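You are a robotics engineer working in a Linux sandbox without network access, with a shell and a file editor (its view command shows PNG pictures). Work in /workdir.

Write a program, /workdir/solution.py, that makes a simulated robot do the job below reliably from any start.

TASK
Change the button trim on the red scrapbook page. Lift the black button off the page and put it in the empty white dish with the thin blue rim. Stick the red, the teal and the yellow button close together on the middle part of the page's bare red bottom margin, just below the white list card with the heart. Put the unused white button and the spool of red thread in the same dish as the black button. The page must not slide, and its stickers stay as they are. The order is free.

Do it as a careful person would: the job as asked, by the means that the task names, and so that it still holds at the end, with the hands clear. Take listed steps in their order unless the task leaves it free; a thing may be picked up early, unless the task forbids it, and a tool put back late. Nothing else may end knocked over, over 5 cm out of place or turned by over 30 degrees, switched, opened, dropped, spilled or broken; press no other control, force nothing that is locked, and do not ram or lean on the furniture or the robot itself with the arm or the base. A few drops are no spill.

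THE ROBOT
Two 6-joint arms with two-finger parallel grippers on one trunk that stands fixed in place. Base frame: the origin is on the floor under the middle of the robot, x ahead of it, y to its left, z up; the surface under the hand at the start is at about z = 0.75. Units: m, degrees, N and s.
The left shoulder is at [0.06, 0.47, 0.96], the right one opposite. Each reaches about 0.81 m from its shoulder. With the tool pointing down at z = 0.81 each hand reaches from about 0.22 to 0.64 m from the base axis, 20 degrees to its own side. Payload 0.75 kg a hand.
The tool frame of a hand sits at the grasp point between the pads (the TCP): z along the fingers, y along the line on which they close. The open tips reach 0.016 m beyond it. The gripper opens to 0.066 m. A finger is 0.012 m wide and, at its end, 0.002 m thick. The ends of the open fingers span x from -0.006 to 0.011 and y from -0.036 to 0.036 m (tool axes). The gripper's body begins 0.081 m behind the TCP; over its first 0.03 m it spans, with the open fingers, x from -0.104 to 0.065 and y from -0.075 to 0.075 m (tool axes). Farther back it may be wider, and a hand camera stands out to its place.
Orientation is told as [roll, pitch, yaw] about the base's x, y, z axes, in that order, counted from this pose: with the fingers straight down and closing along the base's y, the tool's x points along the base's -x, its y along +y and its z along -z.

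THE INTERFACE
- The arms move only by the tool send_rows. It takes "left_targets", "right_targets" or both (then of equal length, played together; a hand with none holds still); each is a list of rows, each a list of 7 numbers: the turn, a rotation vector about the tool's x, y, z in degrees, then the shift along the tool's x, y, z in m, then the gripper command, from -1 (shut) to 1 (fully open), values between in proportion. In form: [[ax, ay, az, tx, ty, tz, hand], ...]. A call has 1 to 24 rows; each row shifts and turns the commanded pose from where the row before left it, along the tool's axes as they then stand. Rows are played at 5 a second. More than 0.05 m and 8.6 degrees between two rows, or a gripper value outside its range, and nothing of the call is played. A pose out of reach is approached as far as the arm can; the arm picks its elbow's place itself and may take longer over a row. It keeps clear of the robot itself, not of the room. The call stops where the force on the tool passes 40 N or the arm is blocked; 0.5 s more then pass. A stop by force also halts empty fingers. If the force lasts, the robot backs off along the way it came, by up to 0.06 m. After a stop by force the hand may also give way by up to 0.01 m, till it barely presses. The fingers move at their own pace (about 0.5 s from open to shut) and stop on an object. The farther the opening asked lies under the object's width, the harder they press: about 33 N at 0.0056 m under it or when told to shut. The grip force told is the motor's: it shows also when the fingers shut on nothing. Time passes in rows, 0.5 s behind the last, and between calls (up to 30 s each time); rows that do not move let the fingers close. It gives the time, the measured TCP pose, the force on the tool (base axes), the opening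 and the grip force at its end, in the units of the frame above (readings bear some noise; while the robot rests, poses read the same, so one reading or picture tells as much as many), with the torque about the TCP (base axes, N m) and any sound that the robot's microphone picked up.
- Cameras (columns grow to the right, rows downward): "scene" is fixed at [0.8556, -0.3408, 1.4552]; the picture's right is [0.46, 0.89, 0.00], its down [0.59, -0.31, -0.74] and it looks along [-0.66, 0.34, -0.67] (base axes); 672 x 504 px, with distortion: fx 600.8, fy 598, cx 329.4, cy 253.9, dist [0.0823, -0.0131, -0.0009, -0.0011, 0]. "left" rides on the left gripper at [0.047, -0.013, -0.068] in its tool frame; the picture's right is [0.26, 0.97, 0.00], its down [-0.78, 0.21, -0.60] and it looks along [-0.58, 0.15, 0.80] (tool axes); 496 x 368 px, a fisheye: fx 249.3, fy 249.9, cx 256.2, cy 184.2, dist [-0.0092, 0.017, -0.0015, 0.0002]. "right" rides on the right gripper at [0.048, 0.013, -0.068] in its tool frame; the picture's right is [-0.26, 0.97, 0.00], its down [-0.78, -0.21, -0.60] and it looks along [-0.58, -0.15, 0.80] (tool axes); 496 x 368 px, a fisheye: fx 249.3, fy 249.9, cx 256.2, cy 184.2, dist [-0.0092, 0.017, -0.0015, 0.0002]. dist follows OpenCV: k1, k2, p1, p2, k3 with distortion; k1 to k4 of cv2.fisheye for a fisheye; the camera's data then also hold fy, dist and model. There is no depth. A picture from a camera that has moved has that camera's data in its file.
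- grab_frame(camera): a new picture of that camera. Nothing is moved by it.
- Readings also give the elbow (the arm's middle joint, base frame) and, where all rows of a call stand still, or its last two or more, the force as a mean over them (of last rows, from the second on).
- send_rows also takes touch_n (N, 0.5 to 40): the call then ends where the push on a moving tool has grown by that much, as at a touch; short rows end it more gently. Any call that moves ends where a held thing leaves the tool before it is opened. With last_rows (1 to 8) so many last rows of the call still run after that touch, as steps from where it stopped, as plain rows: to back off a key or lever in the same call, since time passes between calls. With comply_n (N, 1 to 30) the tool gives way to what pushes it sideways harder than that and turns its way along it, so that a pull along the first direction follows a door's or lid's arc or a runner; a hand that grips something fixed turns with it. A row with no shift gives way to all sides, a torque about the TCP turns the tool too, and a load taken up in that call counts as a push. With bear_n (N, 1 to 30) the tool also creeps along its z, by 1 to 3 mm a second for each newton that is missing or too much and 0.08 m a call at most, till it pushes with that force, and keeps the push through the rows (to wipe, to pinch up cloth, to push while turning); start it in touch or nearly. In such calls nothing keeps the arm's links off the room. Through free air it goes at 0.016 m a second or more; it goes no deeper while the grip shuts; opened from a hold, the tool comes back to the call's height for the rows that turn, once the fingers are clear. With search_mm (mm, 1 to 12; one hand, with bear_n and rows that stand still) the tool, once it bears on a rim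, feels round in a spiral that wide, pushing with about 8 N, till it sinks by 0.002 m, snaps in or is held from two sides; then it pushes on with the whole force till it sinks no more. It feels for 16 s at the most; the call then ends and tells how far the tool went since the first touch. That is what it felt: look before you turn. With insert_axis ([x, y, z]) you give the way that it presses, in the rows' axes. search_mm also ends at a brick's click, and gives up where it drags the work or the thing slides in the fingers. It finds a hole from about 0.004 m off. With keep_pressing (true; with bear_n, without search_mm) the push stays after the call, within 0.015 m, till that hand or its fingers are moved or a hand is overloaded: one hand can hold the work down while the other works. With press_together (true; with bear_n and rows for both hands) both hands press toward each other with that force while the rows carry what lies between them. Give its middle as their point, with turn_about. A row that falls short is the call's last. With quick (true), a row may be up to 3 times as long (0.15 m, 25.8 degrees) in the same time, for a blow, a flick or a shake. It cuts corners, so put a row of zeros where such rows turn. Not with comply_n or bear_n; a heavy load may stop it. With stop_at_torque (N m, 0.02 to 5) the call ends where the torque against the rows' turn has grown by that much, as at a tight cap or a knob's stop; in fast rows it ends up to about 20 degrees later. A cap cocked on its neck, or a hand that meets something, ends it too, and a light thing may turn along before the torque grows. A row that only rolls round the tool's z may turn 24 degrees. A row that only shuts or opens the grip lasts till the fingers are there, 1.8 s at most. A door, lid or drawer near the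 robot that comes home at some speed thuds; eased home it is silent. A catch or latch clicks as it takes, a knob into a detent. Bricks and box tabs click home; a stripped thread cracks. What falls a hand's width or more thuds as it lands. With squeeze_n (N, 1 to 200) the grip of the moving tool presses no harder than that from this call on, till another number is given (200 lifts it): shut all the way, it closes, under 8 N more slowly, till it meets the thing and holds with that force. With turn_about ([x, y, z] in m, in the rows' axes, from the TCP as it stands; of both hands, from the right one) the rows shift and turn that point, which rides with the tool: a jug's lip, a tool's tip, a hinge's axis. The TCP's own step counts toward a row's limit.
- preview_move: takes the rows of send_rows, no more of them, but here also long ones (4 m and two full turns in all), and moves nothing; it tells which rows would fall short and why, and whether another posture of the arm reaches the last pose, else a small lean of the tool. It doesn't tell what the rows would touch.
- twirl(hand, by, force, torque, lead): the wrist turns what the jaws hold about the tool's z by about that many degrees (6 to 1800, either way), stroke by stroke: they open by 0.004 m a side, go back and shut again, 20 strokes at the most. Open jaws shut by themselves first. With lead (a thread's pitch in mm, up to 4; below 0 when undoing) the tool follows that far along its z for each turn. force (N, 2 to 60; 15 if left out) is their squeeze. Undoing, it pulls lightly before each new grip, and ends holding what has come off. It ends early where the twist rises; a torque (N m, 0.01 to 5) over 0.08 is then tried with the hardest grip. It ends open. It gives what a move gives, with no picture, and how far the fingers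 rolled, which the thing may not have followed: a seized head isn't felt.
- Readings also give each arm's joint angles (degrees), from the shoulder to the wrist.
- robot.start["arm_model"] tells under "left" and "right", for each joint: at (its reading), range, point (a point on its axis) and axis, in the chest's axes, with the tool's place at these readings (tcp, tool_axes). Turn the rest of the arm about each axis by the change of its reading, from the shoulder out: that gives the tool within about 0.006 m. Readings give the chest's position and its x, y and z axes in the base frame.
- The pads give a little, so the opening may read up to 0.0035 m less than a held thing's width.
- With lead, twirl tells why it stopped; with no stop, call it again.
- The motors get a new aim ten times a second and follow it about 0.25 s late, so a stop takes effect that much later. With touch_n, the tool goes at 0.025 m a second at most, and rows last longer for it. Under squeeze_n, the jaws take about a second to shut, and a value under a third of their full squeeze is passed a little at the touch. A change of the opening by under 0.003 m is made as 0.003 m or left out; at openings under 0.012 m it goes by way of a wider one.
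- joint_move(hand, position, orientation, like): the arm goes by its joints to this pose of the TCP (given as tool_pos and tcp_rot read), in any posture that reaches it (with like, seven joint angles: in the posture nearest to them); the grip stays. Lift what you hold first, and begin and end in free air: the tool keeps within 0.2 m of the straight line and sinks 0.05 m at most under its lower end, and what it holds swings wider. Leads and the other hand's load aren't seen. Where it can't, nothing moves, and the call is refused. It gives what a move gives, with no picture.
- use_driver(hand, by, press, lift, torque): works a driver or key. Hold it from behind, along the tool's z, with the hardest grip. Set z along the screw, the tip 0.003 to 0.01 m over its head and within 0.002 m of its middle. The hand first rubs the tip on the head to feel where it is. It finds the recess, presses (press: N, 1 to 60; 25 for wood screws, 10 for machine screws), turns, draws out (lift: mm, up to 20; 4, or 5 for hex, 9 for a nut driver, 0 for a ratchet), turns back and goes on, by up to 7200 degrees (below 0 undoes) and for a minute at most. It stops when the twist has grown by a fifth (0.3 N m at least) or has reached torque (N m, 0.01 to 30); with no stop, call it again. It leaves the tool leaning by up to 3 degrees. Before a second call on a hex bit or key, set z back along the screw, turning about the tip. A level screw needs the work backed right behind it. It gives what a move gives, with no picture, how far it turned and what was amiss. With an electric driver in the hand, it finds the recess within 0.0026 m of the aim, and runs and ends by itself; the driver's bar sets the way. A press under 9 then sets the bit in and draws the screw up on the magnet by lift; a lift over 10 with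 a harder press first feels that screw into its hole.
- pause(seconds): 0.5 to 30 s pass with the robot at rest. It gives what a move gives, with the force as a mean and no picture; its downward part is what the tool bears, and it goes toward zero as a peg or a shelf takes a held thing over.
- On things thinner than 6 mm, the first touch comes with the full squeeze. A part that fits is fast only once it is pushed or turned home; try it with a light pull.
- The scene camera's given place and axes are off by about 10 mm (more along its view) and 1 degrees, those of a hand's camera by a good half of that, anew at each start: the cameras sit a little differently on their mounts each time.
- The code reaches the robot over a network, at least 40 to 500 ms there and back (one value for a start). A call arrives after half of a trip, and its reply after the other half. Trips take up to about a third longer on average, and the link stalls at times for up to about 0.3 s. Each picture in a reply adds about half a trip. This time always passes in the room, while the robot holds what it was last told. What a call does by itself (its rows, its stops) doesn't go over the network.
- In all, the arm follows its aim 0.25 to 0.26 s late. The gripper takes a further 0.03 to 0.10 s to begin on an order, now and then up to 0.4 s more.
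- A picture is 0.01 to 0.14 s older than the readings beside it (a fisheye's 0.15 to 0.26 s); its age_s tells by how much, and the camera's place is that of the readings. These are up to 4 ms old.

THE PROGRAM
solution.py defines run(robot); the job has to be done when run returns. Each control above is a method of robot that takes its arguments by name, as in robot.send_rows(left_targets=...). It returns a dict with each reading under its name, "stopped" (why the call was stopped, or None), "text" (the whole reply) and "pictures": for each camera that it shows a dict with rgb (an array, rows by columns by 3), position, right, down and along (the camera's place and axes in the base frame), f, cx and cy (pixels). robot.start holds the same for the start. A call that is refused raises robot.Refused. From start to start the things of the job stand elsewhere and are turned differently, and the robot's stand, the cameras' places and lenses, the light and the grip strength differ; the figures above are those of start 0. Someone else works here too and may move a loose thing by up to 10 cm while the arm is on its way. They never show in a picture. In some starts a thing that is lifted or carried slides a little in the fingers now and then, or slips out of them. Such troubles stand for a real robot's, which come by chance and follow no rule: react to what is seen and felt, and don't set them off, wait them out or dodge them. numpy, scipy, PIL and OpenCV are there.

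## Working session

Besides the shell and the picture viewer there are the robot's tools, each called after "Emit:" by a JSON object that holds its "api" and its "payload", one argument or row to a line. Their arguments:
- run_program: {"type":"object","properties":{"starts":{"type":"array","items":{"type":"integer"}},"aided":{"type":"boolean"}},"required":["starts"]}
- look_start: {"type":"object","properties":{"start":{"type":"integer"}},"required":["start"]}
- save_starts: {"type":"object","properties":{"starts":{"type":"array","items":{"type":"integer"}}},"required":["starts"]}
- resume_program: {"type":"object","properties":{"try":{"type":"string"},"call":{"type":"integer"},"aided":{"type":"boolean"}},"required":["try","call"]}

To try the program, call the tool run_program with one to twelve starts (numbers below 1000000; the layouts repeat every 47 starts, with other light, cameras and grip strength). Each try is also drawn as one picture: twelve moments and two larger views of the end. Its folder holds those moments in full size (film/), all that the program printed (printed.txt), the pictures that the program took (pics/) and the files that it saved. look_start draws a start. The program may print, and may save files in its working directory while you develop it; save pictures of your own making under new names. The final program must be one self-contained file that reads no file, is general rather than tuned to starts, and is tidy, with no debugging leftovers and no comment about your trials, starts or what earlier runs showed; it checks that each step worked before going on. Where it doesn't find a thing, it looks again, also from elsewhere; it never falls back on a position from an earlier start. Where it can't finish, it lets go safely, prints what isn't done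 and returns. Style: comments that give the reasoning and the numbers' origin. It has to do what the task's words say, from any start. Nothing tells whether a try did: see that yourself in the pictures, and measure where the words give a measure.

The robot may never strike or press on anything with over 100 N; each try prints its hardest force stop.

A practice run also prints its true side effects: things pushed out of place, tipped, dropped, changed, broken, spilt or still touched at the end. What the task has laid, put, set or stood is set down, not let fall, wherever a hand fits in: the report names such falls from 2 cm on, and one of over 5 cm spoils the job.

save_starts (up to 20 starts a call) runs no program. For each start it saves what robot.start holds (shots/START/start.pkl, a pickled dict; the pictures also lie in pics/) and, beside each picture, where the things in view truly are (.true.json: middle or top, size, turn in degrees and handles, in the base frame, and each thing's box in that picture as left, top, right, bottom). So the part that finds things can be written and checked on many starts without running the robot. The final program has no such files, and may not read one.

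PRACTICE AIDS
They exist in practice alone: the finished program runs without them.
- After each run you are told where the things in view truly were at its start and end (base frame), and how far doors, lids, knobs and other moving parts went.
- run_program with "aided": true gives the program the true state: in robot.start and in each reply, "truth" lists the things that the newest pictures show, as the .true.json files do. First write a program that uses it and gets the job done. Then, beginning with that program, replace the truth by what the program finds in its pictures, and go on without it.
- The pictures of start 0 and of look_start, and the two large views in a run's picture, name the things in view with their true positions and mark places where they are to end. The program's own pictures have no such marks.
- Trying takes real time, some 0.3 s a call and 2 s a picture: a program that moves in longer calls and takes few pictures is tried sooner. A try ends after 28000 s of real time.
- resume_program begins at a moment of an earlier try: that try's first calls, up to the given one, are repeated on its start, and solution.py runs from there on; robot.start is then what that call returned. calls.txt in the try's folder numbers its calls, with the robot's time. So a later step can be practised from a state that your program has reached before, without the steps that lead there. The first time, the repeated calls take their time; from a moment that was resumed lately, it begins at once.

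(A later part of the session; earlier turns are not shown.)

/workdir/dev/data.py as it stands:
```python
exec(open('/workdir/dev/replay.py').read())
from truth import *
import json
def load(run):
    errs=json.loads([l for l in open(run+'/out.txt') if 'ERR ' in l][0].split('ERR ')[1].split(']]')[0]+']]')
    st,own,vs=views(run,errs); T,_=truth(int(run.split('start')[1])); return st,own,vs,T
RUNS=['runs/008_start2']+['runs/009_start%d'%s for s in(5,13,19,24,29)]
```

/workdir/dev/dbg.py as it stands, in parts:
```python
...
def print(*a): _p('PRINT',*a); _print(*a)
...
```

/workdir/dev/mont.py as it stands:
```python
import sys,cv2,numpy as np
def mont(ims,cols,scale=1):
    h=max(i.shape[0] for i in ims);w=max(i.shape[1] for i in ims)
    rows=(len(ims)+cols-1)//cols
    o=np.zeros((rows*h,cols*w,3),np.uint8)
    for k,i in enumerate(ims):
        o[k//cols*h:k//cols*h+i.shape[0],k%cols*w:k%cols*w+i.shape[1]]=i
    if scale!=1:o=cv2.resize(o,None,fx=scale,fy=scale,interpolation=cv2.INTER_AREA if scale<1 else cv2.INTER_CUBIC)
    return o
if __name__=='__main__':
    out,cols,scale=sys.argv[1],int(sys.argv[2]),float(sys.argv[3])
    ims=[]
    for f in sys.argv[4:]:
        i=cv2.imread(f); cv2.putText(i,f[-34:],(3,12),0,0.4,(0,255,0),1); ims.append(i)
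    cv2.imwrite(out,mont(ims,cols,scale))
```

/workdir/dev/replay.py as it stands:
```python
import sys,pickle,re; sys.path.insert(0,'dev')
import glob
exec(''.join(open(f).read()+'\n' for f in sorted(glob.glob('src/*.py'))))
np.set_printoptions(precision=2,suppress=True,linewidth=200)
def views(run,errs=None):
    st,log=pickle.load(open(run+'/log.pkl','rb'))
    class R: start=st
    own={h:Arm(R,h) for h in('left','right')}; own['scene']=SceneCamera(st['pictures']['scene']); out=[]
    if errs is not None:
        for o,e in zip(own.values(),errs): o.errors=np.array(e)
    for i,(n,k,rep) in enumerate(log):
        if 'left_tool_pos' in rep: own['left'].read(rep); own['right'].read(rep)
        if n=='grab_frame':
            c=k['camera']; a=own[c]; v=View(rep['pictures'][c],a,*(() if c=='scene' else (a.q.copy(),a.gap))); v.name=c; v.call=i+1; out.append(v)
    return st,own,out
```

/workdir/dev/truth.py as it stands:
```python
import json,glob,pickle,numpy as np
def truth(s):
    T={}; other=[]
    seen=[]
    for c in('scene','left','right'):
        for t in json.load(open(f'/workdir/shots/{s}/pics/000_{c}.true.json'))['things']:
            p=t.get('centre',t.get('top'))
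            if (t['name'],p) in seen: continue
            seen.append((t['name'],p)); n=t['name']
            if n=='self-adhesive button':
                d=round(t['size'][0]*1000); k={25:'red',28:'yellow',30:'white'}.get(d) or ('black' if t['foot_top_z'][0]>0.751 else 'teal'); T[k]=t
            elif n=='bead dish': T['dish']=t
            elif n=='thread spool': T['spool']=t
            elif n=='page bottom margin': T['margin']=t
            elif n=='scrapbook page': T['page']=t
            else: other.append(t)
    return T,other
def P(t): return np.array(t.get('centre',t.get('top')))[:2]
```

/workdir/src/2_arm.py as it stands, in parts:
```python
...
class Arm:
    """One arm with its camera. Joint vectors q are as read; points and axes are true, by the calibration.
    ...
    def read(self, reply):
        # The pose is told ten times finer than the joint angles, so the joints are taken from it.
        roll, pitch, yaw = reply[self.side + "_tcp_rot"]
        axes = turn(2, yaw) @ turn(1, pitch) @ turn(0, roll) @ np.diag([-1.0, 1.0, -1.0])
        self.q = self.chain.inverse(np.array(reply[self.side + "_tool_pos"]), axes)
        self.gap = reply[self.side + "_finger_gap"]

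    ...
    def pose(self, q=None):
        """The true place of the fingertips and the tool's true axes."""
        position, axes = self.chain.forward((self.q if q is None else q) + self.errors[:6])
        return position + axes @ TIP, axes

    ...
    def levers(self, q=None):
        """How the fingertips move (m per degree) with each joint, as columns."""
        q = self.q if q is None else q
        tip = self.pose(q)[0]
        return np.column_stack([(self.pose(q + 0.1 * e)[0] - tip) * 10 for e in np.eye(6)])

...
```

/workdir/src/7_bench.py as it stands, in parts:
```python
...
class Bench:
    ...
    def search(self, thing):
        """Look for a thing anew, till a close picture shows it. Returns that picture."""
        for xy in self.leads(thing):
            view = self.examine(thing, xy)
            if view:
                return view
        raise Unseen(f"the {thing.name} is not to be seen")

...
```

```bash
cd /workdir; cat src/8_job.py; cat dev/dbg.py; cat dev/show.py
```

```text
# ---------------------------------------------------------------- the job

# The row in the page's frame: its middle is under the list card and midway across the bare margin
# (v -0.153 to -0.105); the buttons have 4 mm between them.
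ROW_MIDDLE, ROW_GAP = np.array([-0.014, -0.129]), 0.004
RELAY_COST = 4.0        # handing a thing over by way of the table, in the units of strain()
HOPELESS = 30           # the cost of a stance that touches something


class Job(Bench):

    def __init__(self, robot):
        super().__init__(robot)
        self.row = {self.yellow: 0, self.red: -1, self.teal: 1}     # on which side of the row's middle
        # In the dish the buttons lie side by side at the foot of the far wall, which leaves the bottom to the spool.
        self.dish_spots = {self.black: (0.02, 0.0155), self.white: (0.017, -0.0145), self.spool: (0.0, 0.0)}
        # The row comes first, as pressing it tells the fingertips' true height, which the black button needs.
        # The spool, which could be knocked over in the dish, comes last.
        self.order = [*self.row, *self.dish_spots]
        self.pressed, self.mishaps = set(), []

    # ---- planning

    def home(self, thing):
        """Where the thing is to go, by what is known now."""
        if thing in self.row:
            u, v = ROW_MIDDLE
            if thing is not self.yellow and self.is_home(self.yellow):
                u = self.page.local(self.yellow.xy)[0]
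            return self.page.world((u + self.row[thing] * (self.yellow.radius + ROW_GAP + thing.radius), v))
        if self.dish.xy is None:
            raise Trouble("the dish is not to be seen")
        # The spool has to stand on the flat bottom; a button may lie 7 mm up the wall.
        reach, spare = (Dish.FLAT - 0.002, 0.006) if thing is self.spool else (Dish.FLAT + 0.007, 0.002)
        spots = np.vstack([part * (reach - thing.radius) * unit(np.arange(0, 360, 10)) for part in (0.3, 0.7, 1.0)])
        room = np.full(len(spots), thing.radius + spare)
        for other in self.around(thing, self.dish):
            room = np.minimum(room, apart(spots, other.xy - self.dish.xy) - other.radius)
        return self.dish.xy + spots[np.argmax(room - 0.01 * apart(spots, self.dish_spots[thing]))]

    def is_home(self, thing):
        if not thing.seen:
            return False
        if thing not in self.row:
            return self.in_dish(thing.xy)
        # 8 mm off, the widest button still lies wholly on the margin.
        return (abs(self.page.local(thing.xy) - self.page.local(self.home(thing))) < 0.008).all()

    def is_done(self, thing):
        return self.is_home(thing) and (thing in self.pressed or thing not in self.row)

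    def stance(self, arm, thing, xy, tilt):
        def dislike(heading):
            # The twine leaves the fingers room beside the black button only within 25 degrees of this heading.
            on_card = thing is self.black and self.page.covers(xy)
            cost = on_card * (max(abs(wrap(heading - self.page.yaw - 110)) - 25, 0) / 5) ** 2
            cost += (xy is thing.xy) * (max(thing.askew(heading) - 8, 0) / 4) ** 2
            return cost + sum(2 * ramp(abs(wrap(heading - failed)), 30, 0)
                              for who, where, failed in self.mishaps if who is arm and apart(where, xy) < 0.025)

        tip = at(xy, self.release_height(thing, xy) + thing.GRIP_HEIGHT + thing.RELEASE * self.in_dish(xy))
        return best_stance(arm, tip, 2 * (thing.radius + thing.ROOM), self.around(thing), tilt, dislike)

    def release_height(self, thing, xy):
        """The lowest that its underside can go at xy: in the dish its edge meets the wall."""
        return self.dish.surface(apart(xy, self.dish.xy) + thing.radius) if self.in_dish(xy) else self.floor_at(xy)

    def leg(self, arm, thing, start, end):
        """Cost and tilt of one carry. The tilt is kept throughout, so that the thing stays level."""
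        return min((sum(self.stance(arm, thing, xy, tilt).cost + ((tilt - 31) / 6) ** 2 for xy in (start, end)), tilt) for tilt in TILTS)

    def free_spots(self, thing):
        """Bare places on the table in front of the robot, those nearest to both shoulders first."""
        spots = Grid((0.4, 0.0), np.array([0.12, 0.15]), 0.03).xy.reshape(-1, 2)
        room = np.min([apart(spots, other.xy) - other.radius for other in self.around()], 0)
        spots = spots[(room > 0.05) & ~self.page.covers(spots, 0.035)]
        reach = np.max([apart(spots, arm.chain.shoulder) for arm in self.arms], 0) + 0.02 / (spots[:, 0] - PLATFORM_FRONT)
        return spots[np.argsort(reach + ramp(self.clutter(spots, thing.radius + 0.015), 0.25, 0.8))]

    def plan(self, thing):
        """The arm and tilt for the next carry, and a place on the table if the other arm has to take over."""
        home = self.home(thing)
        options = [(*self.leg(arm, thing, thing.xy, home), arm, None) for arm in self.arms]
        if min(option[0] for option in options) > RELAY_COST:
            for spot, (first, second) in itertools.product(self.free_spots(thing)[:4], (self.arms, self.arms[::-1])):
                cost, tilt = self.leg(first, thing, thing.xy, spot)
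                options.append((cost + self.leg(second, thing, spot, home)[0] + RELAY_COST, tilt, first, spot))
        cost, tilt, arm, spot = min(options, key=lambda option: option[0])
        if cost > HOPELESS:
            raise Trouble(f"no hand has room to reach the {thing.name} and its place")
        return arm, tilt, spot

    # ---- handling

    def approach(self, arm, thing, tilt):
        """Bring the open hand over the thing and see that it is still there. Returns the heading."""
        expected, heading = thing.xy, self.stance(arm, thing, thing.xy, tilt).heading
        self.use(arm).opening = 2 * (thing.radius + thing.ROOM)
        self.travel(arm, at(expected, thing.top + 0.03), leaning(heading, tilt))
        if not self.confirm(thing, self.watch(arm), thing.xy, NEARBY):
            raise Trouble(f"the {thing.name} is not where it seemed to be")
        if apart(thing.xy, expected) > 0.02 or thing.askew(heading) > 25:
            raise Trouble(f"the {thing.name} has been moved")
        return heading

    def grip_point(self, arm, thing, heading):
        """A new, close look at the thing: where the fingertips are to take it."""
        xy = thing.centre(arm.look(), thing.xy, thing.top)
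        if xy is None:
            raise Trouble(f"the {thing.name} does not show between the fingers")
        thing.xy = xy
        # On the page, go by this hand's presses: under their load the tips read about 1 mm too low.
        extra = 0.0013 + np.median(arm.touches or -0.0004) if self.page.covers(xy) else 0.0
        return at(xy + thing.GRIP_AHEAD * unit(heading), thing.floor + thing.GRIP_HEIGHT + extra)

    def take(self, arm, thing, tilt):
        """Pick the thing up. Returns the middle of its underside from the fingertips, in the tool's axes."""
        heading = self.approach(arm, thing, tilt)
        axes = leaning(heading, tilt)
        for leeway in (0.0, 0.0, 0.0, 0.0, 0.0002, 0.0004, 0.0007, 0.001):
            above = at(thing.xy + thing.GRIP_AHEAD * unit(heading), thing.floor + thing.GRIP_HEIGHT + 0.014)
            arm.follow([arm.joints(above, axes)], step=0.006)
            goal = self.grip_point(arm, thing, heading)
            arm.aim(goal, 0.0008)
            arm.sink(goal[2])
            miss = arm.tip - self.grip_point(arm, thing, heading)
            # Fingers that shut while they touch the page would drag it; too high, they miss a button's edge.
            lowest, highest = (-0.0009, 0.00015) if self.page.covers(thing.xy) else (-0.004, thing.GRIP_HEIGHT / 3)
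            if apart(miss, (0, 0)) < 0.0025 + leeway and lowest - leeway < miss[2] < highest + leeway:
                break
            arm.rise(0.025)
        else:
            raise Trouble(f"the fingers do not come down squarely beside the {thing.name}")
        arm.grip(0.0)
        arm.load, thing.seen = thing, False
        self.pressed.discard(thing)
        arm.check_load()
        tip, axes = arm.pose()
        hold = (at(thing.xy + axes[:2, 1] * ((tip[:2] - thing.xy) @ axes[:2, 1]), thing.floor) - tip) @ axes
        arm.rise(0.03)
        return hold

    def check_page(self, view):
        """Fit the page's place to a close view; if that fails, someone has moved it."""
        if self.page.refine([view]) < 0.6:
            views = [view, self.overview()]
            self.page = Page(views)
            if self.page.refine(views) < SURE:
                raise Trouble("the page's margin is not to be made out")

    def carry(self, arm, thing, tilt, spot):
        """Bring the load above its place, which may have been moved meanwhile. Returns the place and the axes."""
        searched = False
        for _ in range(4):
            xy = self.home(thing) if spot is None else spot
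            stance = self.stance(arm, thing, xy, tilt)
            if stance.cost > HOPELESS:
                break
            axes = leaning(stance.heading, tilt)
            self.travel(arm, at(xy, self.floor_at(xy) + thing.GRIP_HEIGHT + 0.032), axes)
            view = self.watch(arm)
            if spot is not None:
                return spot, axes
            if thing in self.row:
                self.check_page(view)
            elif not (self.confirm(self.dish, view, self.dish.xy, NEARBY) or searched):
                searched = bool(self.search(self.dish))
                continue
            if apart(self.home(thing), xy) < 0.015:
                return self.home(thing), axes
        raise Trouble(f"the {arm.side} hand does not get to the {thing.name}'s place")

    def put(self, arm, thing, tilt, hold, spot):
        """Set the load down at its home, or at spot if one is given."""
        xy, axes = self.carry(arm, thing, tilt, spot)
        floor = self.release_height(thing, xy)
        arm.follow([arm.joints(at(xy, floor + 0.013) - axes @ hold, axes)], step=0.006)
        into_dish, dish_was, view = self.in_dish(xy), self.dish.xy, self.watch(arm)
        if into_dish and apart(self.dish.xy, dish_was) > 0.006:
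            raise Trouble("the dish has been moved")
        # The thing may have slid in the fingers on the way.
        tip, axes = arm.pose()
        underside = tip + axes @ hold
        seen = thing.centre(view, underside[:2], underside[2] + thing.height)
        goal = at(xy, floor + thing.RELEASE) - (at(underside if seen is None else seen, underside[2]) - tip)
        arm.aim(goal, 0.0008 if thing in self.row else 0.0015)
        arm.sink(goal[2])
        arm.load = None
        arm.grip(2 * (thing.radius + 0.7 * thing.ROOM))
        self.note(thing, xy, seen=False)
        arm.rise(thing.height + 0.025)
        if not self.confirm(thing, self.watch(arm), thing.xy, 0.04):
            raise Trouble(f"the {thing.name} does not show where it was set down")

    def move(self, thing):
        """One carry; if the thing's place cannot be got at in two tries, it goes back to where it was."""
        arm, tilt, spot = self.plan(thing)
        hold = self.take(arm, thing, tilt)
        for place in (spot, spot, thing.xy):
            try:
                return self.put(arm, thing, tilt, hold, place)
            except Trouble as trouble:
                if not arm.load:
                    raise
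                self.learn(trouble)
                arm.rise(0.02)
        raise Trouble(f"the {thing.name} has no place to go")

    def turn_over(self, thing):
        """Right a button that lies on its face: hold it on edge just above the table, and let it tip over.

        The two tilts, as steep as the housing and the camera allow, add up to 100 degrees.
        """
        steep, rolled, options = 42, -58, []
        for arm, spot in itertools.product(self.arms, self.free_spots(thing)[:6]):
            tip = at(spot, TABLE + thing.radius + 0.003)
            stance = best_stance(arm, tip, 2 * thing.radius + 0.012, self.around(thing), rolled, lambda heading: 0)
            options.append((stance.cost + self.stance(arm, thing, thing.xy, steep).cost, stance.heading, arm, spot))
        cost, heading, arm, spot = min(options, key=lambda option: option[0], default=(np.inf,) * 4)
        if cost > HOPELESS:
            raise Trouble(f"there is no room to turn the {thing.name} over")
        hold = self.take(arm, thing, steep) + leaning(0, steep).T @ UP * thing.height / 2
        axes = leaning(heading, rolled)
        goal = at(spot, TABLE + thing.radius + 0.003) - axes @ hold
        self.travel(arm, goal + 0.02 * UP, axes)
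        arm.aim(goal, 0.005)
        arm.sink(goal[2])
        arm.load = None
        self.note(thing, spot - 0.012 * unit(heading), seen=False)
        arm.grip(2 * thing.radius + 0.012)
        arm.rise(0.05)

    def stick(self, thing):
        """Press a button down with the shut fingertips on its middle, so that they cannot touch the page."""
        _, tilt, arm = min(((*self.leg(arm, thing, thing.xy, thing.xy), arm) for arm in self.arms), key=lambda option: option[0])
        axes = leaning(self.approach(arm, thing, tilt), tilt)
        top, arm.opening = at(thing.xy, thing.top), 0.0
        arm.follow([arm.joints(top + 0.01 * UP, axes)], step=0.006)
        arm.aim(top, 0.002)
        held_up = arm.press(top[2])
        arm.rise(0.03)
        arm.grip(2 * (thing.radius + thing.ROOM))
        if abs(held_up) > 0.0035 or not self.confirm(thing, arm.look(), thing.xy, 0.04):
            raise Trouble(f"the press did not come down on the {thing.name}")
        self.pressed.add(thing)
        arm.touches.append(held_up)

    def learn(self, trouble):
        """Tell of a mishap, and shun the stance in which it came about."""
        print(trouble)
        tip, axes = self.active.pose()
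        self.mishaps.append((self.active, tip, bearing(axes[:, 2])))

    def let_go(self, arm):
        """Get the fingers out from between the things; what they still hold is set down on the spot."""
        thing, arm.load = arm.load, None
        with contextlib.suppress(Halt):
            if arm.opening == 0 and arm.gap > 0.003:
                arm.sink(self.floor_at(arm.tip[:2]) + (thing.GRIP_HEIGHT if thing else 0.01))
                arm.grip(min(arm.gap + 0.008, FULL_GAP))
            if thing:
                self.note(thing, arm.tip[:2], seen=False)
            if arm.tip[2] < TABLE + 0.07:
                arm.rise(0.05)

    def deliver(self, thing):
        """Bring one thing home, starting anew from wherever it is found after a mishap."""
        for _ in range(12):
            if self.is_done(thing):
                return
            try:
                if not thing.seen:
                    self.search(thing)
                elif self.is_home(thing):
                    self.stick(thing)
                else:
                    self.move(thing)
            except Unseen as trouble:
                print(trouble)
                return self.let_go(self.active)
            except Trouble as trouble:
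                self.learn(trouble)
                self.let_go(self.active)
                thing.seen = False

    def inspect(self):
        """A new look at everything, as something may have been moved since it was set down."""
        views = []
        for thing in self.around():
            covered = self.spool.lying and self.in_dish(self.spool.xy) and isinstance(thing, Button) and self.in_dish(thing.xy)
            if not (covered or any(self.confirm(thing, view, thing.xy, 0.02) for view in views[-1:])):
                thing.seen = False
                with contextlib.suppress(Trouble):
                    views.append(self.search(thing))

    def work(self):
        try:
            self.survey()
            for _ in range(3):
                for thing in self.order:
                    self.deliver(thing)
                self.inspect()
                if all(map(self.is_done, self.order)):
                    break
        except Trouble as trouble:
            print(trouble)
        for arm in self.arms:
            self.let_go(arm)
            with contextlib.suppress(Halt):
                self.park(arm)
        undone = [thing.name for thing in self.order if not self.is_done(thing)]
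        print("Not done: " + ", ".join(undone) + "." if undone else "The job is done.")


def run(robot):
    Job(robot).work()


# ---- development wrapper
import pickle as _pk, sys as _sys, json as _json, traceback as _tb, time as _time
np.set_printoptions(precision=2,suppress=True,linewidth=220)
class _Rec:
    def __init__(s,r): s._r=r; s.start=r.start; s.Refused=r.Refused; s.log=[]; s.t=0
    def __getattr__(s,n):
        def f(**k):
            rep=getattr(s._r,n)(**k); s.log.append((n,k,rep)); s.t=rep.get('time',s.t)
            if rep.get('stopped'): _p('   STOP',rep['stopped'])
            return rep
        return f
_R=[None]; _F=[None]
def _p(*a): _F[0].write('%4d %5.0f '%(len(_R[0].log),_R[0].t)+' '.join(str(x) for x in a)+'\n'); _F[0].flush()
def _mm(v): return None if v is None else np.round(np.asarray(v)*1e3,1)
def _wrap(cls,name,fmt):
    f=getattr(cls,name)
    def g(*a,**k):
        r=f(*a,**k); m=fmt(r,*a,**k)
        if m: _p(m)
        return r
    setattr(cls,name,g)
_wrap(Thing,'locate',lambda r,s,v,m,h,*a:'  locate %s %s %.2f n%d'%(s.name,_mm(r[0]),r[1],len(v)))
_wrap(Thing,'centre',lambda r,s,v,xy,z,*a,**k:'  centre %s d%s %.2f'%(s.name,None if r is None else _mm(r-xy),s.last))
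_wrap(Page,'refine',lambda r,s,v:'  page %.2f %s %.1f'%(r,_mm(s.middle),s.yaw))
_wrap(Calibration,'solve',lambda r,s:'ERR '+_json.dumps([o.errors.round(3).tolist() for o in s.owners])+' links %s'%[s.links(o) for o in s.owners])
_wrap(Arm,'aim',lambda r,s,g,t:'  aim miss %.1f h %.1f q %s'%(r*1e3,(s.tip[2]-g[2])*1e3,s.q.round()))
_wrap(Arm,'sink',lambda r,s,z:'  sink %.1f tip %s'%((s.tip[2]-z)*1e3,_mm(s.tip)))
_wrap(Arm,'press',lambda r,s,z,*a,**k:'  press dz %.1f tip %s'%((s.tip[2]-z)*1e3,_mm(s.tip)))
_wrap(Arm,'grip',lambda r,s,o:'  grip %.1f -> %.1f tip %s'%(o*1e3,s.gap*1e3,_mm(s.tip)))
_wrap(Job,'plan',lambda r,s,t:'PLAN %s %s tilt %s relay %s'%(t.name,r[0].side,r[1],r[2]))
_wrap(Job,'take',lambda r,s,a,t,*x:'TOOK %s hold %s'%(t.name,_mm(r)))
_wrap(Job,'put',lambda r,s,a,t,*x:'PUT %s at %s uv %s dish %s'%(t.name,_mm(t.xy),_mm(s.page.local(t.xy)),_mm(t.xy-s.dish.xy)))
_wrap(Job,'stick',lambda r,s,t:'STUCK %s at %s uv %s'%(t.name,_mm(t.xy),_mm(s.page.local(t.xy))))
_print=print
def print(*a): _p('PRINT',*a); _print(*a)
_run=run
def run(robot):
    rec=_R[0]=_Rec(robot); _F[0]=open('out.txt','w')
    try: _run(rec)
    except BaseException: _p(_tb.format_exc()); raise
    finally:
        _p('END cpu %.0f'%_time.process_time()); _F[0].close(); _pk.dump((robot.start,rec.log),open('log.pkl','wb'))
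exec(open('dev/data.py').read())
from mont import mont
run=sys.argv[1]; st,own,vs,T=load(run); ims=[]
for c in sys.argv[3:]:
    v=[v for v in vs if v.call==int(c)][0]; im=np.uint8(v.rgb[...,::-1]).copy(); cv2.putText(im,c,(5,15),0,0.5,(0,255,0),1); ims.append(im)
cv2.imwrite('pics/show.png',mont(ims,int(sys.argv[2])))
```

```bash
cd /workdir; head -130 runs/024_start15/out.txt | grep -v locate; grep -n SHOT runs/024_start15/out.txt
```

```text
  28    53 ERR [[1.845, 0.665, 0.901, -2.6, 1.791, -0.25, -2.691, 0.424, 0.603, -0.454, 0.197, -0.049], [0.689, -0.089, -0.142, 0.139, -1.121, 3.809, 10.455, 7.212, -4.816, -0.1, -0.622, 0.332], [-10.863, 5.755, -6.29, 0.437, -0.382, 0.514]] links [9, 10, 0]
  28    53   page 0.89 [695.4  40.7] 266.0
  30    89   centre red button d[-0.1  0.9] 0.88
  32    91   centre red button d[ 0.3 -0.1] 0.85
  34    94   aim miss 0.4 h 17.0 q [-36.  57. 126. -79.  36. -27.]
  38   100   sink 0.5 tip [237.  194.4 753. ]
  39   100   centre red button d[-0.1 -0.3] 0.88
  40   102   grip 0.0 -> 23.8 tip [237.2 194.4 753. ]
  42   104 TOOK red button hold [-1.2  0.   2.9]
  45   113   aim miss 1.5 h 6.7 q [-40.  28.  73. -88.  33. 123.]
  51   122   sink -0.0 tip [463.2   0.1 766.4]
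  52   123   grip 37.0 -> 36.9 tip [462.9   0.1 765.9]
  55   127 FLIPPED red button [0.46 0.01] [-39.8   34.37  73.91 -81.11  32.7  114.47]
  58   136 SHOT
  60   140 SHOT
  62   144   centre yellow button d[0.  1.8] 0.90
  64   146   centre yellow button d[-0.2 -0.2] 0.90
  67   149   aim miss 0.7 h 11.6 q [-48.  24.  56. -49.  34. -98.]
  70   154   sink 0.4 tip [424.6 -56.2 752.9]
  71   154   centre yellow button d[0.2 0.2] 0.88
  72   155   grip 0.0 -> 26.8 tip [425.1 -56.9 753. ]
  74   158 TOOK yellow button hold [-2.5  0.   1.8]
  77   169   aim miss 2.0 h 26.9 q [ -40.   43.  100. -103.   35.  146.]
  82   180   sink -0.8 tip [369.5  61.6 765.4]
  83   181   grip 40.0 -> 39.8 tip [369.4  61.8 765.2]
  85   184 FLIPPED yellow button [0.37 0.07] [-40.52  48.17 101.42 -92.84  33.83 133.97]
  88   193 SHOT
  90   196 SHOT
  92   202   centre white button dNone 0.34
  92   202 PRINT the white button is not where it seemed to be
  98   209   centre white button dNone 0.29
 100   213   centre white button dNone 0.44
 100   213   centre white button dNone 0.44
 102   216   centre white button dNone 0.39
 102   216   centre white button dNone 0.29
 124   251   centre white button d[ 1.4 -0.2] 0.90
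 126   254   centre white button d[0.6 0.4] 0.90
 128   256   centre white button d[0.2 0.2] 0.86
 129   257   aim miss 0.7 h 14.3 q [ 25.  52. 115.  92.  30.  36.]
 134   266   sink -0.4 tip [ 382.7 -201.6  752.1]
 135   266   centre white button d[0.4 0.2] 0.91
 136   267   grip 0.0 -> 29.0 tip [ 383.7 -200.9  752.6]
 138   270 TOOK white button hold [-2.7 -0.1  1.2]
 141   279   aim miss 2.2 h 10.5 q [  30.   32.   81.   95.   37. -133.]
 146   288   sink -0.4 tip [490.7 -59.6 766.4]
 147   289   grip 42.0 -> 41.8 tip [491.7 -59.3 767.3]
 149   292 FLIPPED white button [ 0.49 -0.07] [  30.72   38.18   81.75   88.04   36.68 -124.19]
 152   301 SHOT
 154   304 SHOT
 159   326   centre black button dNone 0.05
 159   326 PRINT the black button is not where it seemed to be
 165   346   centre black button d[-0.1  0.7] 0.83
 169   362   centre black button d[0.7 0.7] 0.83
 171   364   centre black button d[ 0.1 -0.5] 0.83
 172   366   aim miss 0.7 h 12.7 q [-43.  19.  45.  44.  31. 116.]
 178   373   sink -0.3 tip [620.9  82.4 754.7]
 179   373   centre black button d[-0.1  0.1] 0.81
 183   379   centre black button d[0.1 0.7] 0.81
 186   382   aim miss 0.6 h 6.5 q [-43.  18.  45.  45.  31. 116.]
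 190   386   sink -0.4 tip [618.2  84.6 754.6]
 191   386   centre black button d[-0.1  0.1] 0.83
 192   388   grip 0.0 -> 21.9 tip [618.3  85.  754.5]
 194   391 TOOK black button hold [-1.9 -0.   2.2]
 197   400   aim miss 3.5 h 30.6 q [-32.  39.  91. -96.  33. 136.]
 201   411   sink 0.3 tip [458.4  92.3 764.8]
 202   412   grip 35.0 -> 34.9 tip [458.7  92.2 764.8]
 204   415 FLIPPED black button [0.46 0.1 ] [-32.65  43.39  92.62 -86.41  31.55 124.4 ]
 207   423 SHOT
 209   427 SHOT
 211   432   centre teal button d[1.7 0.1] 0.85
 213   434   centre teal button d[-0.3  0.3] 0.82
 223   473   aim miss 391.0 h 183.0 q [-80.  71. 125. -95.  59. -29.]
 255   617   sink 138.8 tip [-54.5  97.2 891.3]
 256   617   centre teal button dNone 0.00
 256   617 PRINT the teal button does not show between the fingers
 260   631   centre teal button d[0.5 0.9] 0.86
 262   634   centre teal button d[0.5 0.1] 0.87
 264   636   centre teal button d[-0.1 -0.1] 0.84
 270   654   aim miss 29.6 h 166.9 q [-77.  73. 124.  84.  60. 152.]
 286   713   sink 28.9 tip [321.8 272.7 781.4]
 287   713   centre teal button dNone 0.00
 287   713 PRINT the teal button does not show between the fingers
 325   761 PRINT the left hand was sent out of reach
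 325   761 FLIPPED teal button [0.32 0.21] [ -40.49   85.76  112.27    5.8    47.72 -149.48]
 328   764 Traceback (most recent call last):
  File "solution.py", line 1559, in run
    try: _run(rec)
         ~~~~^^^^^
  File "solution.py", line 1517, in run
23:  58   136 SHOT
24:  60   140 SHOT
39:  88   193 SHOT
40:  90   196 SHOT
75: 152   301 SHOT
76: 154   304 SHOT
98: 207   423 SHOT
99: 209   427 SHOT
131:    for st in((0,0,TABLE+0.07,40),(0.05,0,TABLE+0.13,10)): j.look_from(a,t.xy,*st,34); _p('SHOT')
```

View /workdir/runs/024_start15/film.png

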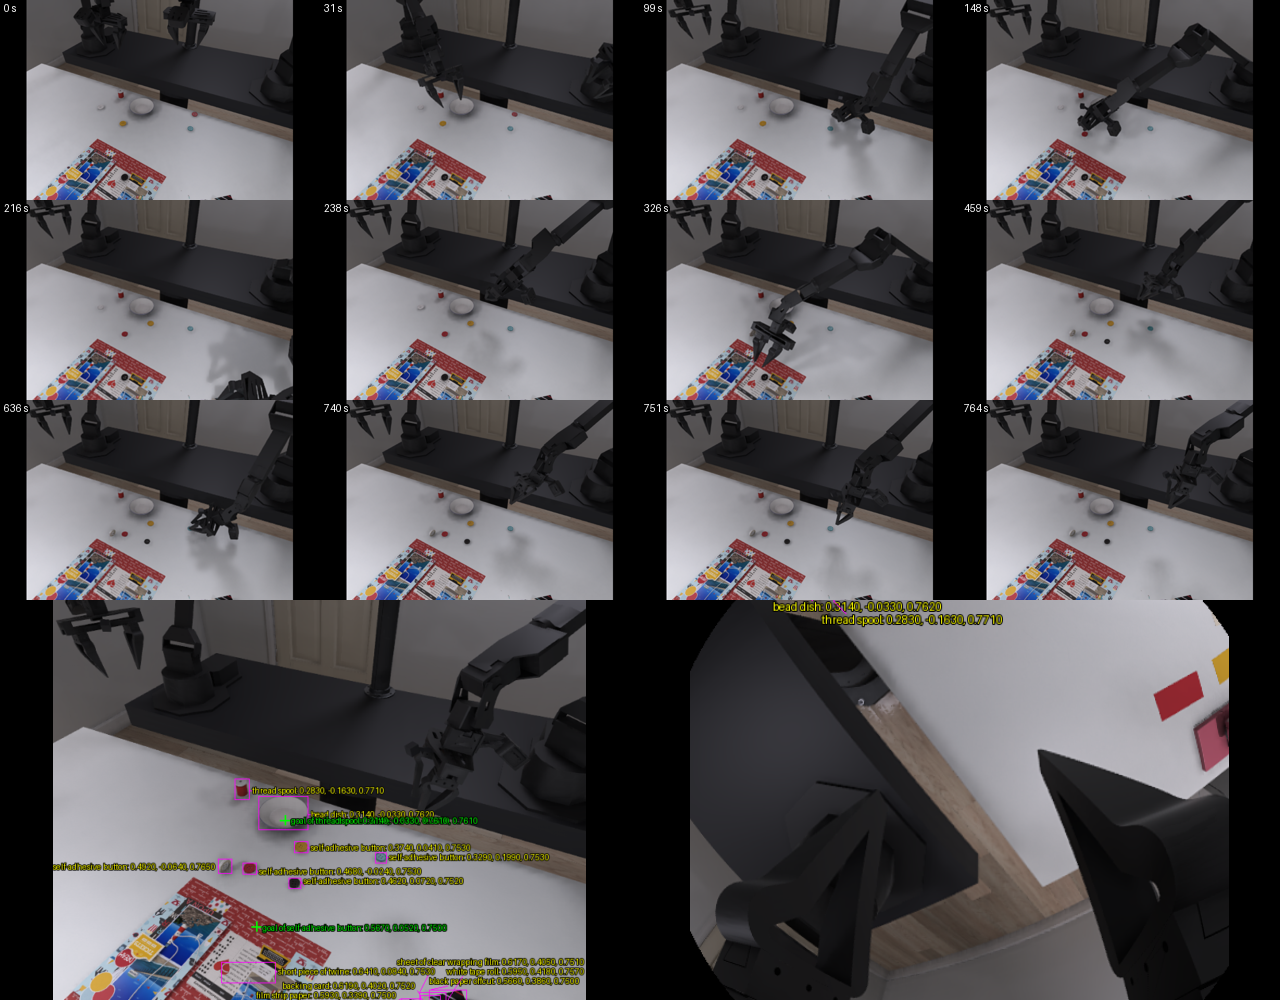

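```bash
cd /workdir; cat > dev/jl.py <<'E'
import pickle,sys,numpy as np
np.set_printoptions(precision=3,suppress=True,linewidth=200)
st,log=pickle.load(open('runs/%s/log.pkl'%sys.argv[1],'rb')); side=sys.argv[2]
for i in range(int(sys.argv[3]),int(sys.argv[4])):
    n,k,r=log[i-1]
    if n!='send_rows': continue
    print(i,len(k.get(side+'_targets',[])),r['time'],r[side+'_joint angles'],r[side+'_tool_pos'],r['stopped'],[l for l in r['text'].split('\n') if 'reach' in l or 'short' in l][:1])
E
python3 dev/jl.py 024_start15 left 192 228; python3 dev/show.py 024_start15 4 58 60 88 90 152 154 207 209
```

```text
192 2 388.1 [43.1, 60.8, 0.0, 57.3, -46.1, 30.7, -115.0] [0.602, 0.0628, 0.7702] None []
193 7 390.1 [43.1, 59.6, 0.0, 57.3, -46.3, 30.8, -114.8] [0.6051, 0.0605, 0.7846] None []
194 2 391.1 [43.1, 57.5, 0.0, 58.3, -42.6, 32.8, -118.9] [0.6002, 0.0638, 0.7956] None []
195 13 394.3 [32.6, 46.3, 0.0, 75.8, 36.5, 37.8, -129.1] [0.5211, 0.0887, 0.798] None []
196 12 397.3 [30.4, 42.1, 0.0, 101.9, 96.5, 41.1, -136.5] [0.4447, 0.0937, 0.7873] None []
197 8 399.6 [32.2, 39.4, 0.0, 101.9, 95.5, 32.8, -135.8] [0.4571, 0.0923, 0.7958] None []
198 22 404.6 [32.6, 39.8, 0.0, 102.1, 96.2, 32.2, -136.4] [0.4546, 0.0918, 0.7901] None []
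199 18 408.8 [32.7, 42.2, 0.0, 102.2, 95.9, 32.3, -135.8] [0.4469, 0.0959, 0.7679] None []
200 2 409.8 [32.7, 42.4, 0.0, 102.2, 96.1, 32.3, -135.9] [0.4466, 0.0958, 0.7662] None []
201 1 410.6 [32.7, 42.4, 0.0, 102.2, 96.2, 32.2, -136.1] [0.4467, 0.0959, 0.7661] None []
202 2 411.8 [32.7, 42.4, 0.0, 102.2, 96.3, 32.3, -136.3] [0.4469, 0.0958, 0.7661] None []
203 5 413.4 [32.7, 41.0, 0.0, 102.2, 95.5, 32.2, -135.8] [0.4496, 0.0942, 0.7773] None []
204 5 414.9 [32.7, 35.4, 0.0, 103.8, 86.4, 31.5, -124.4] [0.4452, 0.0992, 0.8096] None []
205 18 419.2 [33.0, 33.5, 0.0, 98.4, 62.9, 34.8, -6.9] [0.4459, 0.0984, 0.8285] None []
206 18 423.4 [35.1, 34.0, 0.0, 92.4, 42.1, 37.0, 97.1] [0.4506, 0.0971, 0.8309] None []
208 13 426.7 [41.0, 14.6, 0.0, 110.2, 20.3, 19.7, 147.2] [0.4201, 0.1255, 0.9049] None []
210 21 432.5 [28.4, 20.7, 0.0, 134.9, 84.3, 34.1, 41.6] [0.3093, 0.2087, 0.7909] None []
212 6 434.5 [27.9, 24.7, 0.0, 135.0, 93.7, 32.8, 30.4] [0.3174, 0.2117, 0.7715] None []
214 7 436.6 [34.4, 19.3, 0.0, 135.4, 93.8, 20.0, 30.2] [0.325, 0.2058, 0.7845] None []
215 5 438.2 [44.2, 15.5, 0.0, 135.5, 87.9, 2.7, 36.0] [0.3253, 0.1988, 0.7959] None []
216 12 441.2 [63.7, 13.7, 0.0, 135.9, 94.9, -31.4, 28.7] [0.3123, 0.194, 0.8269] None []
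217 15 444.8 [57.6, 10.5, 0.0, 136.3, 94.9, -44.1, 28.5] [0.3619, 0.252, 0.8661] None []
218 15 448.4 [52.5, 7.4, 0.0, 136.4, 95.5, -57.0, 28.3] [0.3908, 0.3128, 0.9107] None []
219 21 453.8 [57.8, 7.2, 0.0, 136.2, 95.1, -32.8, 28.5] [0.3475, 0.2163, 0.8689] None []
220 21 458.6 [63.6, 7.2, 0.0, 136.2, 95.8, -9.0, 27.8] [0.2613, 0.1336, 0.8488] None []
221 20 463.4 [69.2, 7.3, 0.0, 136.3, 94.3, 14.2, 29.0] [0.1539, 0.0851, 0.855] None []
222 20 468.0 [74.5, 7.4, 0.0, 136.6, 94.8, 37.6, 28.5] [0.0433, 0.0756, 0.8853] None []
223 20 472.6 [80.1, 7.5, 0.0, 136.5, 94.6, 59.3, 28.6] [-0.0495, 0.1003, 0.9327] None []
224 21 478.4 [80.3, 12.0, 0.0, 136.7, 94.9, 59.5, 27.8] [-0.0513, 0.1042, 0.9059] None []
225 21 483.1 [80.3, 13.8, 0.0, 136.8, 94.7, 59.3, 28.0] [-0.0516, 0.1069, 0.894] None []
226 21 487.9 [80.3, 13.8, 0.0, 136.8, 94.7, 59.3, 28.0] [-0.0516, 0.1072, 0.8935] None []
227 21 492.7 [80.4, 13.9, 0.0, 136.8, 94.8, 59.2, 28.0] [-0.0518, 0.1073, 0.893] None []Traceback (most recent call last):
  File "/workdir/dev/show.py", line 3, in <module>
    run=sys.argv[1]; st,own,vs,T=load(run); ims=[]
                                 ~~~~^^^^^
  File "<string>", line 5, in load
FileNotFoundError: [Errno 2] No such file or directory: '024_start15/out.txt'
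```

View /workdir/pics/show.png

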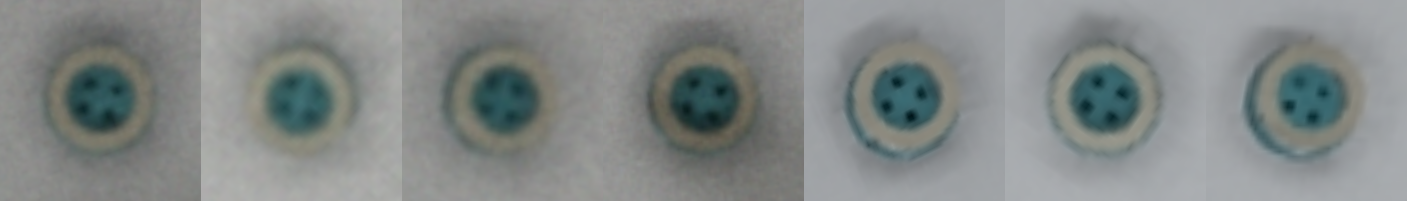

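```bash
cd /workdir; cat dev/data.py; cat > dev/t9.py <<'E'
exec(open('dev/data.py').read())
import glob,re,pickle
rows=[]
st=pickle.load(open('runs/024_start15/log.pkl','rb'))[0]
class R: start=st
arms=[Arm(R,s) for s in('left','right')]
for f in sorted(glob.glob('runs/02[234]*/out.txt')):
    for l in open(f):
        m=re.search(r'aim miss ([\d.]+) h (\S+) q \[(.*)\]',l)
        if m:
            q=np.array(m[3].split(),float); a=arms[0]; L=a.levers(q); r=a.pose(q)[0]-a.chain.shoulder; r/=np.linalg.norm(r)
            rows.append((abs(r@L[:,4])*1e3,abs(r@L[:,2])*1e3,float(m[1]),f[5:16],q))
rows.sort(key=lambda x:x[0])
print(len(rows))
for r in rows[:25]+rows[25::25]: print('%.2f %.2f miss %.1f'%r[:3],r[3],r[4])
E
python3 dev/t9.py; python3 dev/show.py runs/024_start15 4 58 60 88 90 152 154 207 209
```

```text
exec(open('/workdir/dev/replay.py').read())
from truth import *
import json
def load(run):
    errs=json.loads([l for l in open(run+'/out.txt') if 'ERR ' in l][0].split('ERR ')[1].split(']]')[0]+']]')
    st,own,vs=views(run,errs); T,_=truth(int(run.split('start')[1])); return st,own,vs,T
RUNS=['runs/008_start2']+['runs/009_start%d'%s for s in(5,13,19,24,29)]
245
0.60 4.60 miss 2.0 024_start15 [ -40.   43.  100. -103.   35.  146.]
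0.62 5.07 miss 0.7 024_start15 [ 25.  52. 115.  92.  30.  36.]
0.87 4.40 miss 3.5 024_start15 [-32.  39.  91. -96.  33. 136.]
0.90 4.62 miss 391.0 024_start15 [-80.  71. 125. -95.  59. -29.]
1.05 5.07 miss 0.4 024_start15 [-36.  57. 126. -79.  36. -27.]
1.10 5.13 miss 0.5 022_start29 [-31.  62. 126. -76.  32. -43.]
1.15 3.99 miss 2.2 024_start15 [  30.   32.   81.   95.   37. -133.]
1.24 4.58 miss 29.6 024_start15 [-77.  73. 124.  84.  60. 152.]
1.29 3.79 miss 1.5 024_start15 [-40.  28.  73. -88.  33. 123.]
1.39 5.14 miss 0.5 022_start14 [-43.  57. 118. -71.  32. -47.]
1.48 5.16 miss 0.6 023_start20 [-20.  60. 125. -66.  31. -46.]
1.48 5.16 miss 0.5 023_start20 [-20.  62. 125. -66.  31. -46.]
1.53 5.18 miss 0.4 022_start9/ [-10.  61. 123. -65.  30. -53.]
1.58 5.19 miss 0.6 022_start7/ [ 31.  65. 126.  62.  28.  52.]
1.61 5.14 miss 0.7 022_start29 [-21.  57. 117. -66.  33. -59.]
1.63 5.16 miss 0.2 023_start16 [-23.  58. 117. -65.  32. -52.]
1.66 5.17 miss 0.4 022_start9/ [-26.  59. 121. -63.  32. -55.]
1.67 5.10 miss 0.1 023_start18 [ 28.  52. 110.  65.  31.  60.]
1.68 5.18 miss 0.7 023_start23 [-36.  58. 121. -62.  31. -46.]
1.68 5.11 miss 0.7 023_start23 [ 25.  66. 128.  60.  32.  47.]
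1.71 5.17 miss 0.7 022_start11 [-22.  58. 120. -62.  32. -49.]
1.72 5.17 miss 0.4 022_start7/ [  7.  58. 122.  61.  32.  48.]
1.73 5.10 miss 1.4 023_start23 [ 24.  64. 127.  60.  34.  47.]
1.73 5.19 miss 0.4 022_start12 [ 24.  58. 120.  61.  31.  49.]
1.74 5.16 miss 0.3 023_start21 [-29.  55. 113. -62.  30. -57.]
1.75 5.13 miss 0.3 022_start29 [ 30.  53. 111.  62.  30.  60.]
2.09 2.97 miss 0.6 024_start15 [-43.  18.  45.  45.  31. 116.]
2.43 3.19 miss 0.5 023_start15 [ -40.   20.   45.  -12.   32. -156.]
2.50 4.12 miss 0.2 022_start14 [ -30.   33.   69.  -41.   35. -107.]
2.54 3.85 miss 0.8 022_start9/ [-40.  29.  61.  32.  34. 118.]
2.59 5.02 miss 0.4 022_start9/ [-38.  51. 102. -47.  44. -66.]
2.65 3.64 miss 0.9 022_start12 [ 56.  27.  55.  32.  39. 122.]
2.72 3.54 miss 0.1 022_start7/ [ -36.   24.   52.  -32.   42. -118.]
2.90 4.10 miss 0.4 023_start15 [-51.  32.  67. -41.  49. -81.]
```

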